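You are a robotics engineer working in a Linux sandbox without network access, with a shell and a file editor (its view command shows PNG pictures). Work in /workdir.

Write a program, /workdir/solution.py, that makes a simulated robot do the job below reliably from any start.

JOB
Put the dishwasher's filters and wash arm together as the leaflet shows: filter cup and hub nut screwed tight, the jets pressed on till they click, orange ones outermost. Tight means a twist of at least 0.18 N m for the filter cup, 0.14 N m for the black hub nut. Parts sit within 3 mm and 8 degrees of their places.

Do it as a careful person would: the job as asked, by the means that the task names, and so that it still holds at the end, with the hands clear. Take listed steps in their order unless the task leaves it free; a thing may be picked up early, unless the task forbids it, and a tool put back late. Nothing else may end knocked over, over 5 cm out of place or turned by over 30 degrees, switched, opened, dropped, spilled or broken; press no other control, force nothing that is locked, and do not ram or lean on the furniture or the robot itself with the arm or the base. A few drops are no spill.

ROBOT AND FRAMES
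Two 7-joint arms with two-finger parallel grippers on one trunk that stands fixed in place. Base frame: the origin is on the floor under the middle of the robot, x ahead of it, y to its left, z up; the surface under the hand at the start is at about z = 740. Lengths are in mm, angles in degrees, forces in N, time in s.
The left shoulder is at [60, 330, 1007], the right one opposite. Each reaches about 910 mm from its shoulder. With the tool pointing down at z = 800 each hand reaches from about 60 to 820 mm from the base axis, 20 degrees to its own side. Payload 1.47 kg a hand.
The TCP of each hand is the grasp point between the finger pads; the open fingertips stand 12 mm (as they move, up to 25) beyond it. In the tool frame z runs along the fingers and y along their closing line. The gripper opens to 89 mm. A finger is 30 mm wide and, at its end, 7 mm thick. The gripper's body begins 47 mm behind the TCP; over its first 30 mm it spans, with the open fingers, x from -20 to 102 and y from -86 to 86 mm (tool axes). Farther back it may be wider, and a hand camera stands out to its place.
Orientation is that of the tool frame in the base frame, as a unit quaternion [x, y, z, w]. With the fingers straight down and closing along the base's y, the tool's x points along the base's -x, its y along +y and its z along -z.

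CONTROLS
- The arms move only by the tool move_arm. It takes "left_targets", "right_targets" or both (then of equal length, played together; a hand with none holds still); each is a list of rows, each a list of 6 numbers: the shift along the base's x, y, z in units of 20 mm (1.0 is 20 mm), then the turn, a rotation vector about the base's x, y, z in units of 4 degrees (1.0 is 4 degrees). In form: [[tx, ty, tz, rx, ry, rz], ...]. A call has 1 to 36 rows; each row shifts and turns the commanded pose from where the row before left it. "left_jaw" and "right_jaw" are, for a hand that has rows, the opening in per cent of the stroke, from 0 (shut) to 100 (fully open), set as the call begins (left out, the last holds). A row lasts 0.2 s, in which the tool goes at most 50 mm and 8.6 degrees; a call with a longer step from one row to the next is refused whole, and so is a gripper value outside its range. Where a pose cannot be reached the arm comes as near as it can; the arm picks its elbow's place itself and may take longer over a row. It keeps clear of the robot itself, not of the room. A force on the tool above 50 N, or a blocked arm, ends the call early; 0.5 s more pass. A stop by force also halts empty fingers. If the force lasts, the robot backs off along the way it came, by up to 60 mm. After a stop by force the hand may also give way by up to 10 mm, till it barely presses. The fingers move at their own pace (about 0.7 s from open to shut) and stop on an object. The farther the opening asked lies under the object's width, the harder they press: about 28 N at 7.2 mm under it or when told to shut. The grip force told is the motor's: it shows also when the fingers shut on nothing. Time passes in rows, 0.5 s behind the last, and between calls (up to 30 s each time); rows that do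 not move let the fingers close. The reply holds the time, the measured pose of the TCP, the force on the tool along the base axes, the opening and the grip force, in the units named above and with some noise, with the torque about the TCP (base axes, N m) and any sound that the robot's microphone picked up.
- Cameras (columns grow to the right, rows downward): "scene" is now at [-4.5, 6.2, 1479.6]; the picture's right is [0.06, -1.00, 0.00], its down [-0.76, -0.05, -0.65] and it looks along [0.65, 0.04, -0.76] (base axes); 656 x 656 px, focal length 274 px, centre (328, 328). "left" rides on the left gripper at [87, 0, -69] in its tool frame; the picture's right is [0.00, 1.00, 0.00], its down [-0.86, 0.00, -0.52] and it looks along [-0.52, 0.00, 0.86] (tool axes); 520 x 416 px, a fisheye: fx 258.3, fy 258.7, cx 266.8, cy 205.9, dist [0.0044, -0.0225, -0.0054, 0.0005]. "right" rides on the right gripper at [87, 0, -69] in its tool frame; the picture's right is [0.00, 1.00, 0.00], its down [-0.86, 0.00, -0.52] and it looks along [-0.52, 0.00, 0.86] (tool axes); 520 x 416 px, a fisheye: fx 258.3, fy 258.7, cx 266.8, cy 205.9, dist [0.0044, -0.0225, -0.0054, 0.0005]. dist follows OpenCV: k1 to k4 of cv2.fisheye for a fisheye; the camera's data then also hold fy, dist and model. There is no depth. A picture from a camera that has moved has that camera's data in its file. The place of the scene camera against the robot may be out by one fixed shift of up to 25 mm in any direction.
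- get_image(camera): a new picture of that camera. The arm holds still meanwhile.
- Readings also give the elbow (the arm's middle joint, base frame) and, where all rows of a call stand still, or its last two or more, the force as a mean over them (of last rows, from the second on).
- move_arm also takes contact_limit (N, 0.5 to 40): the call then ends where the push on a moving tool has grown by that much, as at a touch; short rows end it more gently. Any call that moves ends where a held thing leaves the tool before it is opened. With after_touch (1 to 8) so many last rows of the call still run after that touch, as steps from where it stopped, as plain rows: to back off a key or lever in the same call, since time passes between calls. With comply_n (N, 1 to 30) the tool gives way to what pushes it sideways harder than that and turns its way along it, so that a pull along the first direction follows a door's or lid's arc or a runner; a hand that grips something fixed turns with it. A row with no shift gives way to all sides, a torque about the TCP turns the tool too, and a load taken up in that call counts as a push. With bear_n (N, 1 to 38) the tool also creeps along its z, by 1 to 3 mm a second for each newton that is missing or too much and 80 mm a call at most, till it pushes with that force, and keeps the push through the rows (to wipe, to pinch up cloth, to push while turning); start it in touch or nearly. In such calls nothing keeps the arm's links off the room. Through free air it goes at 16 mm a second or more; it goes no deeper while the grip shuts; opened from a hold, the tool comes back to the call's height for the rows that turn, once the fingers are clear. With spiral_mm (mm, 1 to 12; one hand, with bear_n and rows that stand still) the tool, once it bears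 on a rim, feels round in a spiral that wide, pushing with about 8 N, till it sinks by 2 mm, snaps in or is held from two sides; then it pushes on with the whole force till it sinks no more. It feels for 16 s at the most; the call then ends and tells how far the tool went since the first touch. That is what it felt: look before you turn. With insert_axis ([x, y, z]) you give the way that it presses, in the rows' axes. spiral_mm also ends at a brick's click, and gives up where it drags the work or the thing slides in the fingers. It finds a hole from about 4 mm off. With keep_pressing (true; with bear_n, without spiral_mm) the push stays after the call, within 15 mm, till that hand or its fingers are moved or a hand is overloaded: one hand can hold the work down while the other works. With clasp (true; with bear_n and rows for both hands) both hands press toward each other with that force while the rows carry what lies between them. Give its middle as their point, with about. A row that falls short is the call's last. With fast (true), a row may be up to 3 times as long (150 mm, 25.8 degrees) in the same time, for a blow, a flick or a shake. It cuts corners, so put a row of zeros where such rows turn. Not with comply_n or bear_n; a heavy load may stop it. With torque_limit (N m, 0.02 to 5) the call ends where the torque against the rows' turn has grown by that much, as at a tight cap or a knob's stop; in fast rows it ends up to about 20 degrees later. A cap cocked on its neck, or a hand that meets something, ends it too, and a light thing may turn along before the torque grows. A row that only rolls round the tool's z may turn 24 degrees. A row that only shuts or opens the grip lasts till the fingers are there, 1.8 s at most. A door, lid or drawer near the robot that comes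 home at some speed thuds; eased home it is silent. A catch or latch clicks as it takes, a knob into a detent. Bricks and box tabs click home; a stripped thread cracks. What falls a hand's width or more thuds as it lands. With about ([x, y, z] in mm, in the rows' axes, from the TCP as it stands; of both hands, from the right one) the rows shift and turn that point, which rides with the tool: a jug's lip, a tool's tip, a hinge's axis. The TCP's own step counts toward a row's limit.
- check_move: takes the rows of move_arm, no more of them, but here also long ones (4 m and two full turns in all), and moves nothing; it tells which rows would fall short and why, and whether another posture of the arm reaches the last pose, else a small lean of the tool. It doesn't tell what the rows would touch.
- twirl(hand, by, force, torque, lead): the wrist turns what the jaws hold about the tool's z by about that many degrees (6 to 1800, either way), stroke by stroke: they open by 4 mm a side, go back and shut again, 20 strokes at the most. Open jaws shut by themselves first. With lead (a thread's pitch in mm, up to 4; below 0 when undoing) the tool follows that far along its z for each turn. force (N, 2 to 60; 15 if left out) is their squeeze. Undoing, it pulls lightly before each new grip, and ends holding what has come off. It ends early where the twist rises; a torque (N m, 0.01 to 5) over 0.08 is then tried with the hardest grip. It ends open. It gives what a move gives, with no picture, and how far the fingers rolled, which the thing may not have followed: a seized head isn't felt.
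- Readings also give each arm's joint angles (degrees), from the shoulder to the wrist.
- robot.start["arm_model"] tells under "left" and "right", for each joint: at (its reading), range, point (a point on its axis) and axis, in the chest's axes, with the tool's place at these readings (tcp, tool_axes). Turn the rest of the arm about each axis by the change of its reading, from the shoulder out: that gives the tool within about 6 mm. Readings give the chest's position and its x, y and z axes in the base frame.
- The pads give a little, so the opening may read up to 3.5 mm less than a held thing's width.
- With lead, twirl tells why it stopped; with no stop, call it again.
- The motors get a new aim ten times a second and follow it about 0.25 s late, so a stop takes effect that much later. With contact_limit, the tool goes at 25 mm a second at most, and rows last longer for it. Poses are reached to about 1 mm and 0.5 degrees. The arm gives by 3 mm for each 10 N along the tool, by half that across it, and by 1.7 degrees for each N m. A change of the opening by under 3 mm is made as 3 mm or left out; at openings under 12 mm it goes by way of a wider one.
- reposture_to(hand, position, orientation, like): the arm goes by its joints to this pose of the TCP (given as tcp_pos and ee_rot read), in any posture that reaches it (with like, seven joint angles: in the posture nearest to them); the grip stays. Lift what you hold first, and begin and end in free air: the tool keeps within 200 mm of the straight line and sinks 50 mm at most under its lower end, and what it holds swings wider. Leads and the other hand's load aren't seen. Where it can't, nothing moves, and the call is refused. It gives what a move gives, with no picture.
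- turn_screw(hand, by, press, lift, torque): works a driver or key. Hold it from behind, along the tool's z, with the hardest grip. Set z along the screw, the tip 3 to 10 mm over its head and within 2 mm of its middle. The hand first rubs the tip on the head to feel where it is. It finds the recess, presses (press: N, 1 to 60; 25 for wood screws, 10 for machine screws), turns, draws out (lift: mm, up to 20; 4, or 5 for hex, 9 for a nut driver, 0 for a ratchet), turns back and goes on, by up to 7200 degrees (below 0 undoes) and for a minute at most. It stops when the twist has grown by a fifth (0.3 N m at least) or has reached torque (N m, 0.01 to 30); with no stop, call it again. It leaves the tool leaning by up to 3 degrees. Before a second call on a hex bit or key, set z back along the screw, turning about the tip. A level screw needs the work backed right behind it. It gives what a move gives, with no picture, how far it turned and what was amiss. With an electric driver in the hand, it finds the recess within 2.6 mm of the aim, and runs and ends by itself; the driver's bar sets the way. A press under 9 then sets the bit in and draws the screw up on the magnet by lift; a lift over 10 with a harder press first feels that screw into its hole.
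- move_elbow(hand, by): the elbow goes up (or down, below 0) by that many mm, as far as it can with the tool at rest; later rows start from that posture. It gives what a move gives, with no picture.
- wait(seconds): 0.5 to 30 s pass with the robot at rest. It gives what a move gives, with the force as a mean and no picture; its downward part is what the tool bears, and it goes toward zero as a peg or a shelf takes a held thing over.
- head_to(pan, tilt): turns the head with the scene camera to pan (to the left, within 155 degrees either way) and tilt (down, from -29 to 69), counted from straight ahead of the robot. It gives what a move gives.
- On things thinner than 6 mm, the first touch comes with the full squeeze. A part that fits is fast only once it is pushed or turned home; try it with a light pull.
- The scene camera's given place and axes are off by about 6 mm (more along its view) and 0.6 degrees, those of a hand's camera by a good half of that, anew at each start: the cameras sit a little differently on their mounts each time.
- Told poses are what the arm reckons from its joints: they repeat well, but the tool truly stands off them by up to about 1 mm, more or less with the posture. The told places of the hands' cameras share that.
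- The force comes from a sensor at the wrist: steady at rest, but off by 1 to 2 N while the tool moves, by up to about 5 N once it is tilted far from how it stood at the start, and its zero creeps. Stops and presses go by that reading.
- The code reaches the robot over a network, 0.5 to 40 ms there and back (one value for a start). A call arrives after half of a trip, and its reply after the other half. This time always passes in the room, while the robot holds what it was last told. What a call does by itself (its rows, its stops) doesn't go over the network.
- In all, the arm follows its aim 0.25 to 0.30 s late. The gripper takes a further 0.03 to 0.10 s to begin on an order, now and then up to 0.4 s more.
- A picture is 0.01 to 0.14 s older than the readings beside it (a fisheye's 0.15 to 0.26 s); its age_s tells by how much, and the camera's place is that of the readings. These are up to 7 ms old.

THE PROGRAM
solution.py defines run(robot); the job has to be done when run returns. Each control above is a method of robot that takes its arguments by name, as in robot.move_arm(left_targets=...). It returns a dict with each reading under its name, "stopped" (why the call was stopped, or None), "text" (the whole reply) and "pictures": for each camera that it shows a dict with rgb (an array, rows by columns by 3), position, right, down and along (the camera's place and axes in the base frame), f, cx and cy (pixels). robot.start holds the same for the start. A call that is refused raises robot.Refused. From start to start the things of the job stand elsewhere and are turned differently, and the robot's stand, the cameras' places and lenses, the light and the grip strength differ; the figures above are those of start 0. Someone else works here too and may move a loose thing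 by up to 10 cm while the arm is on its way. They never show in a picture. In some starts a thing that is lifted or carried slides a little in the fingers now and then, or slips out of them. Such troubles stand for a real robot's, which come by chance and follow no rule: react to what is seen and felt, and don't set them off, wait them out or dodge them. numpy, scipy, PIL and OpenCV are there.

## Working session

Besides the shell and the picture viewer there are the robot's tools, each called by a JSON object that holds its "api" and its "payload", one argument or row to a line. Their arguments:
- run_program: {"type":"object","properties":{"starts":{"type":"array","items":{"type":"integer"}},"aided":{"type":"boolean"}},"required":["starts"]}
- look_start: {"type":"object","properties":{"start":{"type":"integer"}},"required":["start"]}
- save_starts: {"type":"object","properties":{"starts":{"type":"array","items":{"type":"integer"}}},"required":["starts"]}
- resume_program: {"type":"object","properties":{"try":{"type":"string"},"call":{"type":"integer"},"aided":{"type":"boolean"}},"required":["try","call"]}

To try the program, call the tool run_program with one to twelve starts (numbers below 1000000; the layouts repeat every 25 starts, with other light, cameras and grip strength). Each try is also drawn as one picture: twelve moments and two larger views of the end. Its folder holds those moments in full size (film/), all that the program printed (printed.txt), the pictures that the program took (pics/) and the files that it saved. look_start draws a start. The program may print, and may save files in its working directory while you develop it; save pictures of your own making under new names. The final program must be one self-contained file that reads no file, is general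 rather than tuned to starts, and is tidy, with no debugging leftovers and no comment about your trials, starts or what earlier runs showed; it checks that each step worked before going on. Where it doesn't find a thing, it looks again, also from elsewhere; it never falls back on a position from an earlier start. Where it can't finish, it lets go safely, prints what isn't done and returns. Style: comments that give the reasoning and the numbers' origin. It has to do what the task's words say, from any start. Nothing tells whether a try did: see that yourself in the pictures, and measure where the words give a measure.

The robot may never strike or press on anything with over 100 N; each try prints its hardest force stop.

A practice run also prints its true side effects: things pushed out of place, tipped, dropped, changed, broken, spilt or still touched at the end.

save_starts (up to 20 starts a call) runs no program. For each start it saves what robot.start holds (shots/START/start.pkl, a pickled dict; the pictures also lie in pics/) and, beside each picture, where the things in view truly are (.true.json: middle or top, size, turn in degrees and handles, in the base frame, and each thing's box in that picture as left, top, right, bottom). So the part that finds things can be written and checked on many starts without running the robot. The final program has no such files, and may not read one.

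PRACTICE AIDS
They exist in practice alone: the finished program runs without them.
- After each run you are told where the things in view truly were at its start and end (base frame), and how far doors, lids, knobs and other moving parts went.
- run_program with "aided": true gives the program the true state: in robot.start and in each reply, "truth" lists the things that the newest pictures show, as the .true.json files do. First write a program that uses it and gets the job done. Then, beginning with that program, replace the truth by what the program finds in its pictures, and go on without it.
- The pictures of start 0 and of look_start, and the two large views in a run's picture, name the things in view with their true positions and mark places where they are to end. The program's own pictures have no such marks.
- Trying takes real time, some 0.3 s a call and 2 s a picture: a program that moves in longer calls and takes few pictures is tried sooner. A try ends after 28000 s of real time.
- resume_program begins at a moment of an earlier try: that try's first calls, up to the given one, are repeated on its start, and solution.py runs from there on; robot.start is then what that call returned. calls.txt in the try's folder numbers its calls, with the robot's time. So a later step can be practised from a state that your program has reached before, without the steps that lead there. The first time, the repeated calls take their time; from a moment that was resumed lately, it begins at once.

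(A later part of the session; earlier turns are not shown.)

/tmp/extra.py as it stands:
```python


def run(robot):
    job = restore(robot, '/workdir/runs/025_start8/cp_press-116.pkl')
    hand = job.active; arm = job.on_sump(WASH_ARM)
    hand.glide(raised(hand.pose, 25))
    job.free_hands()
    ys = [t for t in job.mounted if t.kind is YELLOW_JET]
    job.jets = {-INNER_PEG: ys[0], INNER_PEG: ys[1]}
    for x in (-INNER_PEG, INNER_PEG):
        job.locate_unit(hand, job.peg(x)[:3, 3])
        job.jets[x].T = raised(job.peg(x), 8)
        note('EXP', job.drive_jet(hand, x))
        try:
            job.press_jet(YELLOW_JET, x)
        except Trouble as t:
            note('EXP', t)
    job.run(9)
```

```bash
cd /workdir; cat > dev/lg.sh <<'E'
#!/bin/bash
# lg.sh RUNFOLDER from-pattern lines
grep -v "carried\|  sump\|CHECKPOINT\|stroke\|  arm\|measure screen 3\|tighten\|seated\|  base" /workdir/runs/$1/log.txt | sed -n "/$2/,\$p" | sed 's/stock.*missing/stock missing/; s/ change .*//' | head -$3 | cut -c1-140
E
chmod +x dev/lg.sh; dev/lg.sh 037_start1 "DROP strainer" 8; echo; dev/lg.sh 037_start2 "DROP screen" 14;  echo; dev/lg.sh 037_start2 "DROP hub" 24; echo; dev/lg.sh 037_start10 "DROP hub" 16; echo; dev/lg.sh 037_start8 "DROP filter" 32
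```

```text
 861.5 DROP strainer off 16.95 (603.6,72.1,846.8;46.3)
 864.6 TROUBLE the strainer is no longer in the fingers
 989.0   perched strainer 0.39 0.86 (589.2,72.2,817.2;169.1) tilt 130.58
1118.3   perched strainer 0.39 0.87 (589.6,71.7,817.7;170.8) tilt 132.87
1118.3 stock missing ['strainer']
1118.3 TROUBLE no strainer is to be seen
1245.6   perched strainer 0.40 0.86 (589.7,70.8,818.2;179.0) tilt 135.50
1373.1   perched strainer 0.43 0.85 (589.7,69.7,818.3;-179.0) tilt 135.21

 281.5 DROP screen off 17.92 (415.1,45.7,870.1;-60.6)
 284.6 TROUBLE the screen is no longer in the fingers
 411.0   perched screen 0.99 0.84 (527.9,89.6,749.8;-74.0) tilt 11.26
 431.7   perched yellow jet 0.54 0.00 (405.6,9.6,778.9;-169.7) tilt 77.54
 550.8   perched yellow jet 0.44 0.00 (537.5,36.9,765.7;-40.1) tilt 173.41
 550.8 stock missing ['yellow jet']
 565.2   perched screen 0.95 0.87 (527.8,89.5,749.9;-74.0) tilt 10.95
 565.2   locate screen (527.8,89.5,749.9;-74.0) tilt 10.95 moved 0.16
 565.2 shift screen left 10.95 (527.8,89.5,749.9;-74.0) to (565.4,39.4,769.1;106.0) leans 10.95 0.00
 574.3   measure screen 1 0.92 (527.3,89.6,749.9;-74.1)
 576.4   taken screen width 36.00 off [ 0.62 -0.    0.02]
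 598.0   perched screen 0.95 0.79 (549.2,89.0,747.9;-75.7) tilt 8.44
 598.0   locate screen (549.2,89.0,747.9;-75.7) tilt 8.44 moved 2.01
 610.8   perched screen 0.97 0.75 (549.3,88.6,747.8;-75.7) tilt 8.56

2115.1 DROP hub nut off 79.44 (391.3,-59.1,870.4;-61.1)
2118.4 TROUBLE the hub nut is no longer in the fingers
2246.4   perched hub nut 0.49 0.51 (368.3,-128.6,758.7;-114.0) tilt 112.55
2273.8   perched hub nut 0.37 0.77 (184.7,-129.0,762.0;-29.4) tilt 43.10
2283.5 TROUBLE the left arm refused a move: it found no way there; nothing moved
2283.5 TROUBLE no hub nut is to be seen
2399.6   perched hub nut 0.60 0.54 (374.2,-107.3,755.1;-116.4) tilt 78.15
2399.6 stock missing []
2422.1   locate hub nut (374.8,-106.5,755.7;-106.6) tilt 86.70 moved 1.02
2422.1 shift hub nut right 86.70 (374.8,-106.5,755.7;-106.6) to (300.0,-136.1,766.4;-16.6) leans 10.00 62.00
2428.7   measure hub nut 1 0.67 (374.6,-106.5,755.7;-106.9)
2430.9   taken hub nut width 31.60 off [-0.05  0.    0.24]
2461.9 TROUBLE the right hand has no clear way to [ 294. -134.  827.]
2479.2   locate hub nut (298.1,-136.2,739.8;-1.4) tilt 0.00 moved 4.53
2479.2 fetch hub nut left turn 195
2502.3   locate hub nut (298.3,-136.1,739.6;-8.1) tilt 0.00 moved 0.22
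2509.6   measure hub nut 1 0.57 (298.1,-135.8,739.6;-83.0)
2511.7   taken hub nut width 31.60 off [-0.1   0.    0.11]
2519.8   inhand hub nut 0.87 slid 0.65 [-0.09  0.26 -0.41  0.27 -0.35 -0.1 ]
2523.9   screw range 160 170
  0.24  0.23  0.23  0.23  0.23  0.22  0.23  0.19  0.25  0.25]
2678.4   CHECK hub nut [ 0.04 -0.38 -0.28 -0.32 -0.15  0.19] 0.69
2715.4   locate yellow jet (468.7,67.2,740.0;-4.7) tilt 0.00 moved 0.23
2715.4 TROUBLE the yellow jet cannot be taken where it is

1633.2 DROP hub nut off 79.71 (476.2,77.3,870.3;-165.1)
1634.2 HEARD thud
1636.4 TROUBLE the hub nut is no longer in the fingers
1741.3 stock missing []
1762.3   locate hub nut (484.0,58.2,758.6;-0.9) tilt 180.00 moved 0.53
1762.3 shift hub nut left 180.00 (484.0,58.2,758.6;-0.9) to (500.0,-35.1,774.9;-120.9) leans 10.00 62.00
1773.2   measure hub nut 1 0.66 (483.6,58.9,758.6;-0.8)
1775.2   taken hub nut width 30.70 off [-0.52 -0.    0.13]
1811.8   locate hub nut (494.1,-37.0,754.9;57.3) tilt 85.66 moved 11.40
1823.0   locate hub nut (494.1,-37.1,755.4;58.5) tilt 87.40 moved 0.07
1823.0 shift hub nut left 87.40 (494.1,-37.1,755.4;58.5) to (500.0,-35.1,768.6;58.5) leans 10.00 10.00
1832.4   measure hub nut 1 0.47 (493.8,-36.9,755.4;58.1)
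1835.0   taken hub nut width 31.70 off [ 0.26 -0.    0.44]
1854.3   locate hub nut (498.0,-37.8,755.0;56.9) tilt 86.34 moved 0.52
1864.8   locate hub nut (498.0,-38.0,755.0;57.4) tilt 86.64 moved 0.21
1864.8 shift hub nut left 86.64 (498.0,-38.0,755.0;57.4) to (500.0,-35.1,768.6;57.4) leans 10.00 10.00

 417.5 DROP filter cup off 38.85 (515.0,3.1,835.0;144.1)
 420.8 TROUBLE the filter cup is no longer in the fingers
 545.2   perched filter cup 0.49 0.79 (431.8,19.3,794.0;-34.2) tilt 92.43
 563.1 TROUBLE the left hand has no clear way to [597. 591. 915.]
 563.1 TROUBLE no filter cup is to be seen
 684.0   perched filter cup 0.52 0.80 (429.9,20.9,782.2;-16.6) tilt 94.73
 684.0 stock missing []
 707.8   perched filter cup 0.46 0.95 (473.7,-11.1,801.6;143.1) tilt 109.93
 707.8 TROUBLE the filter cup is not where it was
 835.0   perched filter cup 0.55 0.76 (431.1,19.1,788.7;-30.1) tilt 90.69
 835.0 stock missing []
 857.7   locate filter cup (479.3,-5.8,758.4;151.2) tilt 80.33 moved 54.28
 868.4   locate filter cup (471.4,-4.5,758.3;144.9) tilt 87.97 moved 7.96
 868.4 TROUBLE the filter cup cannot be taken where it is
 884.3   locate filter cup (421.1,9.6,758.4;36.3) tilt 73.78 moved 52.29
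 897.1   perched filter cup 0.52 0.93 (474.7,-11.1,784.4;146.4) tilt 94.62
 897.1   locate filter cup (474.7,-11.1,784.4;146.4) tilt 94.62 moved 57.45
 897.1 TROUBLE the filter cup cannot be taken where it is
 909.8   locate filter cup (460.7,-31.0,758.2;127.0) tilt 84.52 moved 24.29
 909.8 TROUBLE the filter cup cannot be taken where it is
 922.0   perched filter cup 0.55 0.79 (471.7,-8.3,773.9;151.3) tilt 79.84
 922.0   locate filter cup (471.7,-8.3,773.9;151.3) tilt 79.84 moved 25.18
 935.4   perched filter cup 0.56 0.74 (432.6,19.3,789.0;142.8) tilt 88.69
 935.4   locate filter cup (432.6,19.3,789.0;142.8) tilt 88.69 moved 47.91
 935.4 shift filter cup right 88.69 (432.6,19.3,789.0;142.8) to (300.0,85.1,794.9;142.8) leans 10.00 62.00
 944.5 TROUBLE the fingers met something on their way to the filter cup
```

```bash
cd /workdir; ls; wc -l src/*.py; cat build.sh; cat /tmp/ed.py; ls runs | tail -20
```

```text
__pycache__
bak
build.sh
dev
lay.py
log.txt
pics
runs
shots
solution.py
src
start0
trace.txt
   87 src/a_geom.py
  208 src/b_parts.py
  291 src/c_vision.py
  295 src/d_hand.py
  101 src/e_plan.py
  658 src/f_job.py
 1640 total
#!/bin/bash
# build.sh [final | extra.py]
cd /workdir
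if [ "$1" = final ]; then cat src/[a-z]_*.py | grep -v '#DBG$' > solution.py; else cat src/[a-z]_*.py dev/hooks.py $1 > solution.py; fi
python -m py_compile solution.py
def sub(f,a,b):
    s=open(f).read(); assert s.count(a)==1,(f,a,s.count(a)); open(f,'w').write(s.replace(a,b))
def between(f,a,b,new):
    s=open(f).read(); i=s.index(a); k=s.index(b,i) if b else len(s); open(f,'w').write(s[:i]+new+s[k:])
g,p,v,d,e,j=('/workdir/src/'+n+'.py' for n in ('a_geom','b_parts','c_vision','d_hand','e_plan','f_job'))
033_start9
034_start9
035_start0
035_start14
035_start3
035_start4
036_start0
036_start25
036_start29
036_start3
036_start31
036_start32
036_start35
036_start36
036_start38
036_start8
037_start1
037_start10
037_start2
037_start8
```

```bash
cd /workdir; cat src/a_geom.py src/b_parts.py
```

```text
"""Put the dishwasher's wash arm unit together in the leaflet's order.

Lengths are in mm, angles in degrees, forces in N; a pose is a 4x4 matrix.
"""
import collections
import functools
import itertools
import math

import cv2
import numpy as np
from numpy.linalg import inv, norm
from scipy import ndimage
from scipy.spatial.distance import cdist
from scipy.spatial.transform import Rotation

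TABLE = 740.0  # height of the table top, as the task gives it


class Trouble(Exception):
    """A step did not go as planned; the text says what was seen or felt."""


class Lost(Trouble):
    """Something is not where it was, so the table has to be looked over again."""


# ---------------------------------------------------------------- geometry

def pose(x=0.0, y=0.0, z=0.0, yaw=0.0, pitch=0.0):
    """A frame at (x, y, z), turned about z and then about its own y."""
    c, s = math.cos(math.radians(yaw)), math.sin(math.radians(yaw))
    cp, sp = math.cos(math.radians(pitch)), math.sin(math.radians(pitch))
    return np.array([[c * cp, -s, c * sp, x], [s * cp, c, s * sp, y],
                     [-sp, 0, cp, z], [0, 0, 0, 1.0]])


def tool(x, y, z, yaw=0.0, lean=0.0):
    """Fingers down, leaning toward the bearing `yaw`, the camera behind them."""
    return pose(x, y, z, yaw, 180 - lean)


def nudge(six):
    """The pose made of a shift and a rotation vector."""
    T = np.eye(4)
    T[:3, :3] = cv2.Rodrigues(np.radians(np.array(six[3:], float)))[0]
    T[:3, 3] = six[:3]
    return T


def step_between(A, B):
    """Shift and rotation vector, in base axes, that lead from pose A to pose B."""
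    turn = Rotation.from_matrix(B[:3, :3] @ A[:3, :3].T).as_rotvec(degrees=True)
    return np.r_[B[:3, 3] - A[:3, 3], turn]


def stepped(T, step):
    """The pose that such a step leads to."""
    origin = pose(*T[:3, 3])
    return origin @ nudge(step) @ inv(origin) @ T


def apply(T, points):
    return np.asarray(points, float) @ T[:3, :3].T + T[:3, 3]


def raised(T, dz):
    return pose(z=dz) @ T


def yaw_of(T):
    """Read from the y axis, which stays level when a tool leans."""
    return math.degrees(math.atan2(-T[0, 1], T[1, 1]))


def tilt_of(T):
    return math.degrees(math.acos(np.clip(T[2, 2], -1, 1)))


def wrap(angle, period=360):
    return (angle + period / 2) % period - period / 2


def apart(A, B):
    """Level distance between two poses."""
    return norm(A[:2, 3] - B[:2, 3])



# ---------------------------------------------------------------- the parts

def circle(radius, x=0.0):
    """Corners of a 32-gon whose sides touch the circle."""
    angles = np.linspace(0, 2 * np.pi, 32, endpoint=False)
    return np.c_[np.cos(angles), np.sin(angles)] * radius / np.cos(np.pi / 32) + [x, 0]


def mirrored(quarter, x=0.0):
    """An outline from its first quarter, with a corner every 5 mm or less."""
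    half = np.vstack([quarter, np.array(quarter)[::-1] * [-1, 1]])
    whole = np.vstack([half, -half]) + [x, 0]
    return np.vstack([np.linspace(a, b, math.ceil(norm(b - a) / 5), endpoint=False)
                      for a, b in zip(whole, np.roll(whole, -1, 0))])


def rounded(a, b):
    """The sump's outline: a superellipse of the fourth degree."""
    ways = circle(1)
    ways = np.vstack([np.linspace(p, q, 3, endpoint=False) for p, q in zip(ways, np.roll(ways, -1, 0))])
    return ways / norm(ways / [a, b], 4, axis=1)[:, None]


class Prism:
    """An upright convex block. Only `sharp` ones are drawn well enough to measure by."""

    def __init__(self, outline, bottom, top, sharp=True):
        self.outline, self.bottom, self.top, self.sharp = outline, bottom, top, sharp
        sides = np.roll(outline, -1, 0) - outline
        self.middles = outline + sides / 2
        self.along = np.c_[sides, np.zeros(len(sides))] / norm(sides, axis=1)[:, None]
        self.normals = np.vstack([np.cross(self.along, [0, 0, 1]), [0, 0, 1], [0, 0, -1]])
        self.offsets = np.r_[(self.normals[:-2, :2] * outline).sum(1), top, -bottom]
        self.box = ([*outline.min(0), bottom], [*outline.max(0), top])

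    def silhouette(self, eye):
        """Points, and their tangents, where a face seen from `eye` meets a hidden one."""
        *sides, top, bottom = self.normals @ eye > self.offsets
        sides = np.array(sides)
        points = [at_height(self.middles[sides != top], self.top),
                  at_height(self.middles[sides != bottom], self.bottom)]
        tangents = [self.along[sides != top], self.along[sides != bottom]]
        flanks = self.outline[sides != np.roll(sides, 1)]
        for z in np.arange(self.bottom + 3, self.top - 2, 3):
            points.append(at_height(flanks, z))
            tangents.append(np.tile([0, 0, 1], (len(flanks), 1)))
        return np.vstack(points), np.vstack(tangents)

    def skin(self):
        """Points on the walls and the top, too close for a fingertip to fit between."""
        low, high = self.outline.min(0), self.outline.max(0)
        grid = np.mgrid[low[0] + 4:high[0]:8, low[1] + 4:high[1]:8].reshape(2, -1).T
        grid = grid[(grid @ self.normals[:-2, :2].T < self.offsets[:-2]).all(1)]
        walls = [at_height(self.outline, z) for z in [*np.arange(self.top, self.bottom, -14), self.bottom]]
        return np.vstack(walls + [at_height(grid, self.top)])

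    def entry(self, eye, points):
        """Where each ray from `eye` enters the block: 1 is at its point, inf is never."""
        slope = (points - eye) @ self.normals.T + 1e-12
        share = (self.offsets - 0.05 - self.normals @ eye) / slope
        first = np.where(slope < 0, share, -np.inf).max(1)
        last = np.where(slope > 0, share, np.inf).min(1)
        return np.where((first < last) & (last > 0), first, np.inf)


def at_height(outline, z):
    return np.c_[outline, np.full(len(outline), float(z))]


# Colours as (log R/G, log B/G, log brightness) less the table's own: that takes out
# a camera's colour cast and exposure. Measured in the hand cameras' pictures.
SHADES = [("table", 0, 0, 0), ("table", 0.02, -0.07, -0.4), ("black", 0.16, 0.1, -0.9),
          ("grey", 0.14, 0.11, -0.2), ("white", 0.15, 0.08, 0.5), ("blue", -0.32, 0.65, -0.5),
          ("green", -0.45, -0.25, -0.5), ("yellow", 0.33, -0.87, 0), ("orange", 0.84, -0.5, -0.27)]


class Kind:
    """What a part looks like. The first block is its main one; holes go through that."""

    def __init__(self, name, colours, blocks, holes=(), period=0, rims=(), tilts=()):
        self.name, self.colours, self.blocks = name, colours.split(), blocks
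        self.holes = [Prism(hole, blocks[0].bottom, blocks[0].top) for hole in holes]
        self.rims = self.holes + list(rims)  # top outlines that stand out by their shading
        self.vivid = not {"grey", "white"} & set(self.colours)  # its edges outdo all others nearby
        self.period = period  # the turn after which it looks the same; 0 if it is round
        self.tilts = tilts  # the angles from upright at which it can lie after a fall
        self.waist = np.array([0, 0, (blocks[0].bottom + blocks[0].top) / 2])
        self.skin = np.vstack([block.skin() for block in blocks])
        self.boxes = [block.box for block in blocks]
        self.radius = norm(self.skin[:, :2], axis=1).max()

    def lowest(self, T):
        return apply(T, self.skin)[:, 2].min()

    def entry(self, eye, points):
        return np.min([block.entry(eye, points) for block in self.blocks], 0)

    def edges(self, eye):
        """The outline and rims seen from `eye`: points, tangents, and how far behind each
        point the ray meets the part again (inf for rims, which stand out even then)."""
        found = [block.silhouette(eye) + (False,) for block in self.blocks if block.sharp]
        found += [(at_height(rim.middles, rim.top), rim.along, True) for rim in self.rims]
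        points, tangents = (np.vstack([f[i] for f in found]) for i in (0, 1))
        rim = np.concatenate([np.full(len(f[0]), f[2]) for f in found])
        entry = self.entry(eye, points)
        shown = entry > 0.99
        return points[shown], tangents[shown], np.where(rim, np.inf, entry)[shown]


# Sizes were measured by fitting these blocks to close pictures from all sides.
# The origin is under the middle of each part; the sump's x points to its spout.
WELL, SPINDLE, TAB = -37.0, 15.0, 53.3
INNER_PEG, OUTER_PEG = 61.8, 115.7
SUMP = Kind("sump", "grey black",
            [Prism(rounded(78, 60), 0, 40), Prism(circle(12.3, SPINDLE), 40, 74),
             Prism(circle(7.5, SPINDLE), 74, 98), Prism(circle(6.8, SPINDLE), 98, 112),
             Prism(mirrored([(12, 11)], 88), 5, 30, False)],
            [circle(19.2, WELL)], 360)
SCREEN = Kind("screen", "grey white",
              [Prism(mirrored([(70, 44), (60, 54)]), 0, 2.2), Prism(mirrored([(6, 18)], TAB), 2, 20, False)],
              [circle(20, WELL), circle(13.5, SPINDLE)], 360)
CUP = Kind("filter cup", "white grey", [Prism(circle(24), 28, 40), Prism(circle(18.5), 0.5, 28)],
           [circle(15.8)], tilts=(79, 180))
BAR = Prism(mirrored([(14.5, 3.7)]), 16.2, 28.7)
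STRAINER = Kind("strainer", "blue", [Prism(circle(20), 14, 16.2), Prism(circle(14), 0, 14), BAR],
                period=180, rims=[BAR], tilts=(68, 143))
RING = Kind("bearing ring", "green", [Prism(circle(13.75), 0.2, 8.4)], tilts=(90,))
WASH_ARM = Kind("wash arm", "white",
                [Prism(mirrored([(138.6, 7), (132, 12.6), (31.9, 18.6)]), 0, 14),
                 Prism(mirrored([(31.9, 18.6), (14.2, 22)]), 0, 14)]
                + [Prism(circle(3.8, x), 14, 23, False) for x in (INNER_PEG, -INNER_PEG, OUTER_PEG, -OUTER_PEG)],
                [circle(8.3)], 180)
# The bore in its foot tells which way up the nut or a jet lies.
NUT = Kind("hub nut", "black grey", [Prism(circle(15.8), 0.3, 18.4)],
           rims=[Prism(circle(7.9), 0, 0.3)], tilts=(90, 180))
BORE = Prism(circle(4.5), 0, 0.4)
YELLOW_JET = Kind("yellow jet", "yellow", [Prism(circle(8.75), 0.4, 14.6)], rims=[BORE], tilts=(90, 180))
ORANGE_JET = Kind("orange jet", "orange", [Prism(circle(10.75), 0.4, 14.6)], rims=[BORE], tilts=(90, 180))
# The leaflet is 420 wide and leans back by 20 degrees from its front edge, its origin.
LEAFLET = Kind("leaflet", "white grey black", [Prism(mirrored([(50, 210)], 50), 0, 1)])
LEAFLET.skin = np.array([(x + 0.36 * z, y, z) for z in range(0, 271, 10) for y in range(-215, 216, 10)
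                         for x in ((0, 30, 60, 90) if abs(y) == 215 else (0,))])


class Thing:
    def __init__(self, kind, T):
        self.kind, self.T = kind, T

    def entry(self, eye, points):
        """Where the rays from `eye` meet it. Only the screen is thin enough to see through."""
        eye, points = apply(inv(self.T), eye), apply(inv(self.T), points)
        entry = self.kind.entry(eye, points)
        for hole in self.kind.holes if self.kind is SCREEN else []:
            entry[hole.entry(eye, points) < entry + 1e-6] = np.inf
        return entry

    def covers(self, point, margin):
        """Whether the point lies over or under the thing, or within the margin of it."""
        outline = cv2.convexHull(apply(self.T, self.kind.skin)[:, :2].astype(np.float32))
        return cv2.pointPolygonTest(outline, point[:2].tolist(), True) > -margin

    @property
    def fallen(self):
        """Whether it does anything but stand on the table."""
        return tilt_of(self.T) > 3 or self.T[2, 3] > TABLE + 3

    @property
    def middle(self):
        return apply(self.T, self.kind.skin.mean(0))

    def sits_in(self, seat):
        """The task allows 3 mm and 8 degrees; a little of that is left for the measuring."""
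        off = inv(seat) @ self.T
        twist = abs(yaw_of(off)) if self.kind is SCREEN else 0  # the others may stand at any turn
        return norm(off[:3, 3]) < 2.5 and max(tilt_of(off), twist) < 7


def fingertip(width):
    """How far the tips stand beyond the TCP: the fingers swing on links 55 mm long."""
    return math.sqrt(55 ** 2 - (width / 2 - 9) ** 2) - 29.7


def finger_boxes(width):
    """The two fingers as (low corner, high corner) in the tool frame; they thicken upward."""
    tip, half = fingertip(width), width / 2
    boxes = [((-15, half, tip - 15), (15, half + 9, tip)),
             ((-15, half, tip - 45), (15, half + 18, tip - 15)),
             ((-20, min(half, 25), -47), (20, half + 30, tip - 45))]
    return boxes + [((a[0], -b[1], a[2]), (b[0], -a[1], b[2])) for a, b in boxes]


# The gripper's body as the task gives it, then the camera's holder and the wrist behind it.
HAND_BOXES = [((-20, -86, -77), (102, 86, -47)), ((-50, -90, -130), (115, 90, -77)),
              ((-50, -50, -330), (50, 50, -130))]


def corners(boxes):
    return [corner for box in boxes for corner in itertools.product(*zip(*box))]


def gap(points, T, boxes):
    """The least distance from the points to boxes that are given in the frame T."""
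    low, high = np.transpose(boxes, (1, 0, 2))
    local = apply(inv(T), points)
    local = local[((local > low.min(0) - 50) & (local < high.max(0) + 50)).all(1)][:, None]
    return norm(np.maximum(np.maximum(low - local, local - high), 0), axis=2).min(initial=50)
```

```bash
cd /workdir; cat src/c_vision.py
```

```text
# ---------------------------------------------------------------- seeing

class Camera:
    """What has been learned about one hand camera."""

    def __init__(self):
        self.mount = np.eye(4)  # its true place, seen from its told place
        self.table = np.zeros(3)  # the table's colour in its pictures


class View:
    """One picture from a hand that was at T with its jaws that wide."""

    def __init__(self, camera, picture, T, width):
        self.camera, self.lens, self.T, self.width = camera, picture, T, width
        self.told = np.eye(4)
        self.told[:3, :3] = np.transpose([picture[axis] for axis in ("right", "down", "along")])
        self.told[:3, 3] = apply(T, [87, 0, -69])
        self.rgb = picture["rgb"].astype(np.float32)
        # Blank out the lens's dark rim, the gripper's body and the fingers.
        self.open = np.zeros(self.rgb.shape[:2], np.uint8)
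        cv2.circle(self.open, (round(picture["cx"]), round(picture["cy"])), 245, 1, -1)
        self.open[:6] = self.open[360:] = 0
        for box in finger_boxes(width):
            self.fill(self.open, apply(T, corners([box])), 0)
        self.open = cv2.erode(self.open, np.ones((5, 5)))

    @property
    def pose(self):
        return self.told @ self.camera.mount

    def project(self, points):
        x, y, z = apply(inv(self.pose), points).T
        off_axis = np.hypot(x, y) + 1e-9
        angle = np.arctan2(off_axis, z)
        scale = angle * np.polyval([*self.lens["dist"][::-1], 1], angle ** 2) / off_axis
        return np.c_[self.lens["cx"] + self.lens["f"] * scale * x, self.lens["cy"] + self.lens["fy"] * scale * y]

    @staticmethod
    def pick(image, pixels):
        """The image's values at these pixels; beyond its border, those of the border."""
        u, v = np.clip(pixels.round(), 0, np.array(image.shape[1::-1]) - 1).astype(int).T
        return image[v, u]

    def shades(self):
        r, g, b = np.log(cv2.GaussianBlur(self.rgb, (0, 0), 0.9) + 4).transpose(2, 0, 1)
        return np.dstack([r - g, b - g, (r + g + b) / 3])

    def labels(self):
        """The nearest of SHADES for each pixel. Brightness counts little: shadows change it."""
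        shades = self.shades() - self.camera.table
        return np.argmin([(shades - shade[1:]) ** 2 @ [1, 1, 0.02] for shade in SHADES], 0)

    def shows(self, colours, pixels=None):
        """Whether these pixels, or else all, have one of the colours."""
        labels = self.labels if pixels is None else self.pick(self.labels, pixels)
        return np.array([shade[0] in colours for shade in SHADES])[labels]

    def fill(self, image, points, value):
        """Paint over the convex body with these corners."""
        return cv2.fillConvexPoly(image, cv2.convexHull(self.project(points).round().astype(np.int32)), value)

    def contrast(self):
        """The picture with its colour tripled: a grey part and the table are equally bright."""
        grey = self.rgb.mean(2, keepdims=True)
        return grey + 3 * (self.rgb - grey)

    def is_open(self, points):
        x, y, z = apply(inv(self.T), points).T
        between = (abs(x) < 30) & (abs(y) < self.width / 2 + 1) & (abs(z - 15) < 25)  # in front of the pads
        return between | (self.pick(self.open, self.project(points)) > 0)

    def clear_edges(self, thing, others):
        """The thing's edges in plain view: points, tangents, and the pixels free around each."""
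        eye = self.pose[:3, 3]
        points, tangents, itself = thing.kind.edges(apply(inv(thing.T), eye))
        world = apply(thing.T, points)
        free, met = np.full((2, len(points)), np.inf)
        for other in others:
            if other.kind is not LEAFLET and apart(other.T, thing.T) < other.kind.radius + thing.kind.radius + 90:
                met = np.minimum(met, other.entry(eye, world))
                rivals = apply(other.T, other.kind.edges(apply(inv(other.T), eye))[0])
                rivals = rivals[thing.entry(eye, rivals) > 0.99]
                free = np.minimum(free, cdist(self.project(world), self.project(rivals)).min(1, initial=np.inf))
        # An outline against the part itself has no contrast, and one far off is a blur.
        keep = (met > 0.99) & ((met < itself) | (itself == np.inf)) & (norm(world - eye, axis=1) < 520)
        keep &= self.is_open(world)
        return points[keep], tangents[keep], free[keep]

    def match_edges(self, T, points, tangents, reach):
        """Seek the strongest edge within `reach` pixels across each edge of a part at T.

        Gives the points that have one, the pixels where it lies and its normals.
        """
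        pixels = self.project(apply(T, points))
        along = self.project(apply(T, points + 0.1 * tangents)) - pixels
        along /= norm(along, axis=1)[:, None]
        across = along[:, ::-1] * [1, -1]
        steps = np.arange(-reach - 4, reach + 4.1, 0.5)  # 4 more pixels for the smoothing
        lines = pixels[:, None] + steps[:, None] * across[:, None]
        profiles = np.mean([cv2.remap(self.contrast, (lines + k * along[:, None]).astype(np.float32), None,
                                      cv2.INTER_LINEAR) for k in (-1, 0, 1)], 0)
        slopes = norm(ndimage.gaussian_filter1d(profiles, 2.2, axis=1, order=1), axis=2)
        best = slopes[:, 8:-8].argmax(1) + 8
        before, peak, after = (slopes[np.arange(len(best)), best + k] for k in (-1, 0, 1))
        good = (peak > np.maximum(before, after)) & (peak > 2.5)  # 2.5 lies above the grain
        shift = steps[best] + 0.25 * (before - after) / np.minimum(before - 2 * peak + after, -1e-9)
        return points[good], (pixels + shift[:, None] * across)[good], across[good]


ON_TABLE = [5, 5, 0.7, 0, 0, 20]  # the told height of a hand is good to about 0.7 mm
ON_SIDE = [5, 5, 0.7, 10, 10, 20]  # a part that lies on its side can roll
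ANYHOW = [5, 5, 5, 10, 10, 20]
GOOD_FIT = 0.5  # a true fit meets 0.7 to 0.95 of its edges, a false one about 0.2
FAIR_FIT = 0.3  # enough in a picture from between the fingers, whose shadow hides edges


def fit(things, views, slack, reaches=(8, 5, 3, 2, 2), others=(), camera=None):
    """Move the things till their edges lie on those in the views.

    `slack` tells how far each may go: along x, y, z and about them, in base axes.
    A camera, if given, has its mount fitted too. Gives the share of edges met.
    """
    count = 6 * len(things)
    slacks = np.r_[np.tile(slack, len(things)), [5, 5, 5, 1, 1, 1] if camera else [0] * 6] + 1e-4
    gone = np.zeros(count + 6)
    edges = [(view, i, thing, *view.clear_edges(thing, others)) for view in views for i, thing in enumerate(things)]
    for reach in reaches:
        misses, slopes, tried = [np.zeros(0)], [np.zeros((0, count + 6))], 0
        for view, i, thing, points, tangents, free in edges:
            # Farther than a third of its radius, a small part's bore would be taken for its outline.
            near = min(reach, max(2, round(thing.kind.radius / 3 * view.lens["f"] / norm((view.pose - thing.T)[:3, 3]))))
            alone = (free > near + 4) | thing.kind.vivid  # else another part's edge would be taken for this one
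            if not alone.any():
                continue
            tried += alone.sum()
            points, pixels, across = view.match_edges(thing.T, points[alone], tangents[alone], near)
            world, eye = apply(thing.T, points), view.pose
            misses.append(((view.project(world) - pixels) * across).sum(1))
            pull = np.transpose([((view.project(world + step) - pixels) * across).sum(1) - misses[-1]
                                 for step in 0.01 * np.eye(3)]) / 0.01
            slope = np.zeros((len(points), count + 6))
            slope[:, 6 * i:6 * i + 6] = np.c_[pull, np.radians(np.cross(world - thing.T[:3, 3], pull))]
            slope[:, count:] = -np.c_[pull @ eye[:3, :3], np.radians(np.cross(world - eye[:3, 3], pull)) @ eye[:3, :3]]
            slopes.append(slope)
        misses, slopes, step = np.concatenate(misses), np.vstack(slopes), np.zeros(count + 6)
        for scale in (reach / 2, reach / 4, reach / 6):  # edges far off are other things' edges
            weights = 1 / (1 + ((misses + slopes @ step) / max(scale, 0.4)) ** 2)
            step = np.linalg.solve(slopes.T * weights @ slopes + np.diag(slacks ** -2.0),
                                   -slopes.T @ (weights * misses) - gone / slacks ** 2)
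        gone += step
        for i, thing in enumerate(things):
            thing.T = stepped(thing.T, step[6 * i:6 * i + 6])
        if camera:
            camera.mount = camera.mount @ nudge(step[count:])
    return (abs(misses + slopes @ step) < 0.8).sum() / max(tried, 12)


CELL = 3.0
XS, YS = np.arange(90, 1150, CELL), np.arange(-800, 850, CELL)


def plan_view(views, z, *palettes):
    """For each palette, a map of the share of views that show it at height z."""
    sums = np.zeros((len(palettes) + 1, len(XS), len(YS)), np.float32)
    for view in views:
        x, y, height = view.pose[:3, 3] - [0, 0, z]
        slant = np.hypot(*np.ix_(XS - x, YS - y)) / height
        i, j = np.nonzero(slant < 1.7)  # flatter than 30 degrees shows too little
        pixels = view.project(np.c_[XS[i], YS[j], np.full(len(i), z)])
        weight = view.pick(view.open, pixels) / (1 + slant[i, j] ** 2) ** 2
        sums[:, i, j] += [weight] + [weight * view.shows(colours, pixels) for colours in palettes]
    return sums[1:] / (sums[0] + 0.01)


def stamp(outline, size):
    """The outline filled in on a patch of map cells."""
    patch = np.zeros((2 * size + 1, 2 * size + 1), np.uint8)
    sixteenths = (outline[:, 1::-1] / CELL + size) * 16
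    return cv2.fillConvexPoly(patch, sixteenths.round().astype(np.int32), 1, shift=4)


def candidates(kind, views, colours, known=()):
    """Poses on the table, best first, where these colours have the part's outline."""
    main = kind.blocks[0]
    own, bare = plan_view(views, TABLE + main.top, colours, ["table"])
    size = int(kind.radius / CELL) + 6
    best, yaws = np.zeros_like(own), np.zeros_like(own)
    for yaw in range(-20, 21) if kind is LEAFLET else range(0, 180 if kind.radius > 30 else 1, 4):
        face = stamp(apply(pose(yaw=yaw), at_height(main.outline, 0)), size)
        around = cv2.dilate(face, np.ones((9, 9))) - cv2.dilate(face, np.ones((3, 3)))
        if kind is LEAFLET:
            around[size + 12:] = 0  # no table shows behind it
        score = cv2.filter2D(own, -1, face / face.sum()) * cv2.filter2D(bare, -1, around / around.sum())
        yaws[score > best] = yaw
        best = np.maximum(best, score)
    peaks = np.argwhere((best == ndimage.maximum_filter(best, 7)) & (best > 0.25))
    found = [pose(XS[i], YS[j], TABLE, yaws[i, j]) for i, j in sorted(peaks, key=lambda p: -best[tuple(p)])]
    return [T for T in found if not any(thing.covers(T[:3, 3], 3) for thing in known)]


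def lying(kind, T, tilt, views):
    """The likeliest poses on the table in which the part, tilted so far, makes the patch of colour at T."""
    spins = range(0, kind.period or 1, 180 if kind.radius > 30 else 30 if tilt else 15)
    if not tilt:
        return [pose(*T[:2, 3], TABLE, yaw_of(T) + spin) for spin in spins]
    shifts, rated = np.mgrid[-9:10:3, -9:10:3, 0:1].reshape(3, -1).T, []
    for yaw, spin in itertools.product(range(0, 360, 15 if tilt < 180 else 360), spins):
        turned = pose(yaw=yaw, pitch=tilt) @ pose(yaw=spin)
        P = pose(*T[:2, 3] - apply(turned, kind.skin).mean(0)[:2], TABLE - kind.lowest(turned)) @ turned
        points = (apply(P, kind.skin[::3]) + shifts[:, None]).reshape(-1, 3)
        shown = sum(view.shows(kind.colours, view.project(points)) for view in views).reshape(len(shifts), -1).sum(1)
        rated.append((shown.max(), pose(*shifts[shown.argmax()]) @ P))
    return [P for _, P in sorted(rated, key=lambda rating: -rating[0])[:6]]


def best_fit(kind, starts, views, others, slack=None):
    """The part as it fits best from one of these poses, and the share of its edges that it meets."""
    def rate(T):
        thing = Thing(kind, T)
        share = fit([thing], views, slack or (ON_SIDE if abs(T[2, 2]) < 0.99 else ON_TABLE), others=others)
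        edges = sum(len(view.clear_edges(thing, others)[0]) for view in views)
        return (share - 0.4) * edges, thing, share  # edges met speak for a pose, the rest against it

    return max(map(rate, starts), key=lambda rating: rating[0])[1:]


def find(kind, views, known, guesses=()):
    """A part of this kind that is on the table, upright or fallen over, and is none of the known things."""
    for T in [*guesses, *candidates(kind, views, kind.colours, known)[:3]]:
        near = sorted(views, key=lambda view: norm((view.pose - T)[:3, 3]))[:6] if kind.tilts else views
        for tilts in {0, 180} & {0, *kind.tilts}, {0, *kind.tilts}:
            thing, share = best_fit(kind, [P for tilt in tilts for P in lying(kind, T, tilt, near)], near, known)
            if share > 0.7 or not kind.tilts:
                break
        if share > GOOD_FIT:
            return thing
    return None


def clues(kind, view, known):
    """Two pictures of what speaks for a part that is none of the known things: its colour, and edges."""
    own = view.shows(kind.colours)
    colour = np.where(own, 1.0, -1.0)
    edges = norm([ndimage.gaussian_gradient_magnitude(plane, 2.5) for plane in view.contrast.T], axis=0).T
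    edges = np.ascontiguousarray(np.minimum(edges / 8, 1))  # smoothed so far, the screen's holes make none
    for thing in known:
        body = np.zeros(own.shape, np.uint8)
        for block in thing.kind.blocks:
            view.fill(body, apply(thing.T, block.skin()), 1)
        there = (body > 0) & view.shows(thing.kind.colours)
        colour[there] = np.where(own[there], 0, -0.3)  # the thing has that colour too, or may hide the part
        for pixel in view.project(apply(thing.T, view.clear_edges(thing, [])[0])):
            cv2.circle(edges, pixel.round().astype(int).tolist(), 5, 0, -1)
    return cv2.GaussianBlur(colour * view.open, (0, 0), 1.5), edges * view.open


def find_perched(kind, views, known, T):
    """A part near T that has come to rest anyhow on other things.

    A swarm of random poses gathers, round by round, where the clues are strongest; an edge fit then decides.
    """
    def gather(count=1500):
        places = random.uniform([*T[:2, 3] - 120, TABLE + 10], [*T[:2, 3] + 120, TABLE + 120], (count, 3))
        turns = Rotation.from_euler("ZYZ", random.uniform(0, [360, 180 if kind.tilts else 45, 360], (count, 3)), True)
        for spread in np.geomspace(12, 0.7, 16):
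            scores = 0
            for i, points in enumerate((body, rims)):
                world = (points - middle) @ turns.inv().as_matrix() + places[:, None]
                seen = sum(view.pick(pair[i], view.project(world.reshape(-1, 3))) for view, pair in zip(views, pictures))
                scores += (seen.reshape(count, -1) / len(views) - 2 * (world[..., 2] < TABLE - 2)).mean(1)
            best = np.argsort(-scores)[:count // 15].repeat(15)
            P = pose(*places[best[0]]) @ nudge([0, 0, 0, *turns[best[0]].as_rotvec(degrees=True)])
            places = places[best] + random.normal(0, spread, (count, 3))
            turns = Rotation.from_rotvec(random.normal(0, spread / kind.radius, (count, 3))) * turns[best]
        flip = pose(pitch=180) if kind.tilts else pose(yaw=180)  # it looks much the same the other way round
        return [P @ pose(*-middle), P @ flip @ pose(*-middle)]

    random = np.random.default_rng(len(views))
    known = [thing for thing in known if thing.kind is not LEAFLET and apart(thing.T, T) < 350]
    pictures, middle = [clues(kind, view, known) for view in views], kind.skin.mean(0)
    rims = np.vstack([at_height(block.middles, block.top) for block in kind.blocks[:1] + kind.rims])
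    body, rims = random.choice(kind.skin, 50), random.choice(rims, 40)
    thing, share = best_fit(kind, [T, *gather(), *gather(), *gather()], views, known, ANYHOW)
    shown = np.mean([view.shows(kind.colours, view.project(apply(thing.T, body))) for view in views])
    note("  perched", kind.name, share, shown, where(thing.T), "tilt", tilt_of(thing.T))  #DBG
    return thing if share > GOOD_FIT and shown > 0.35 else None
```

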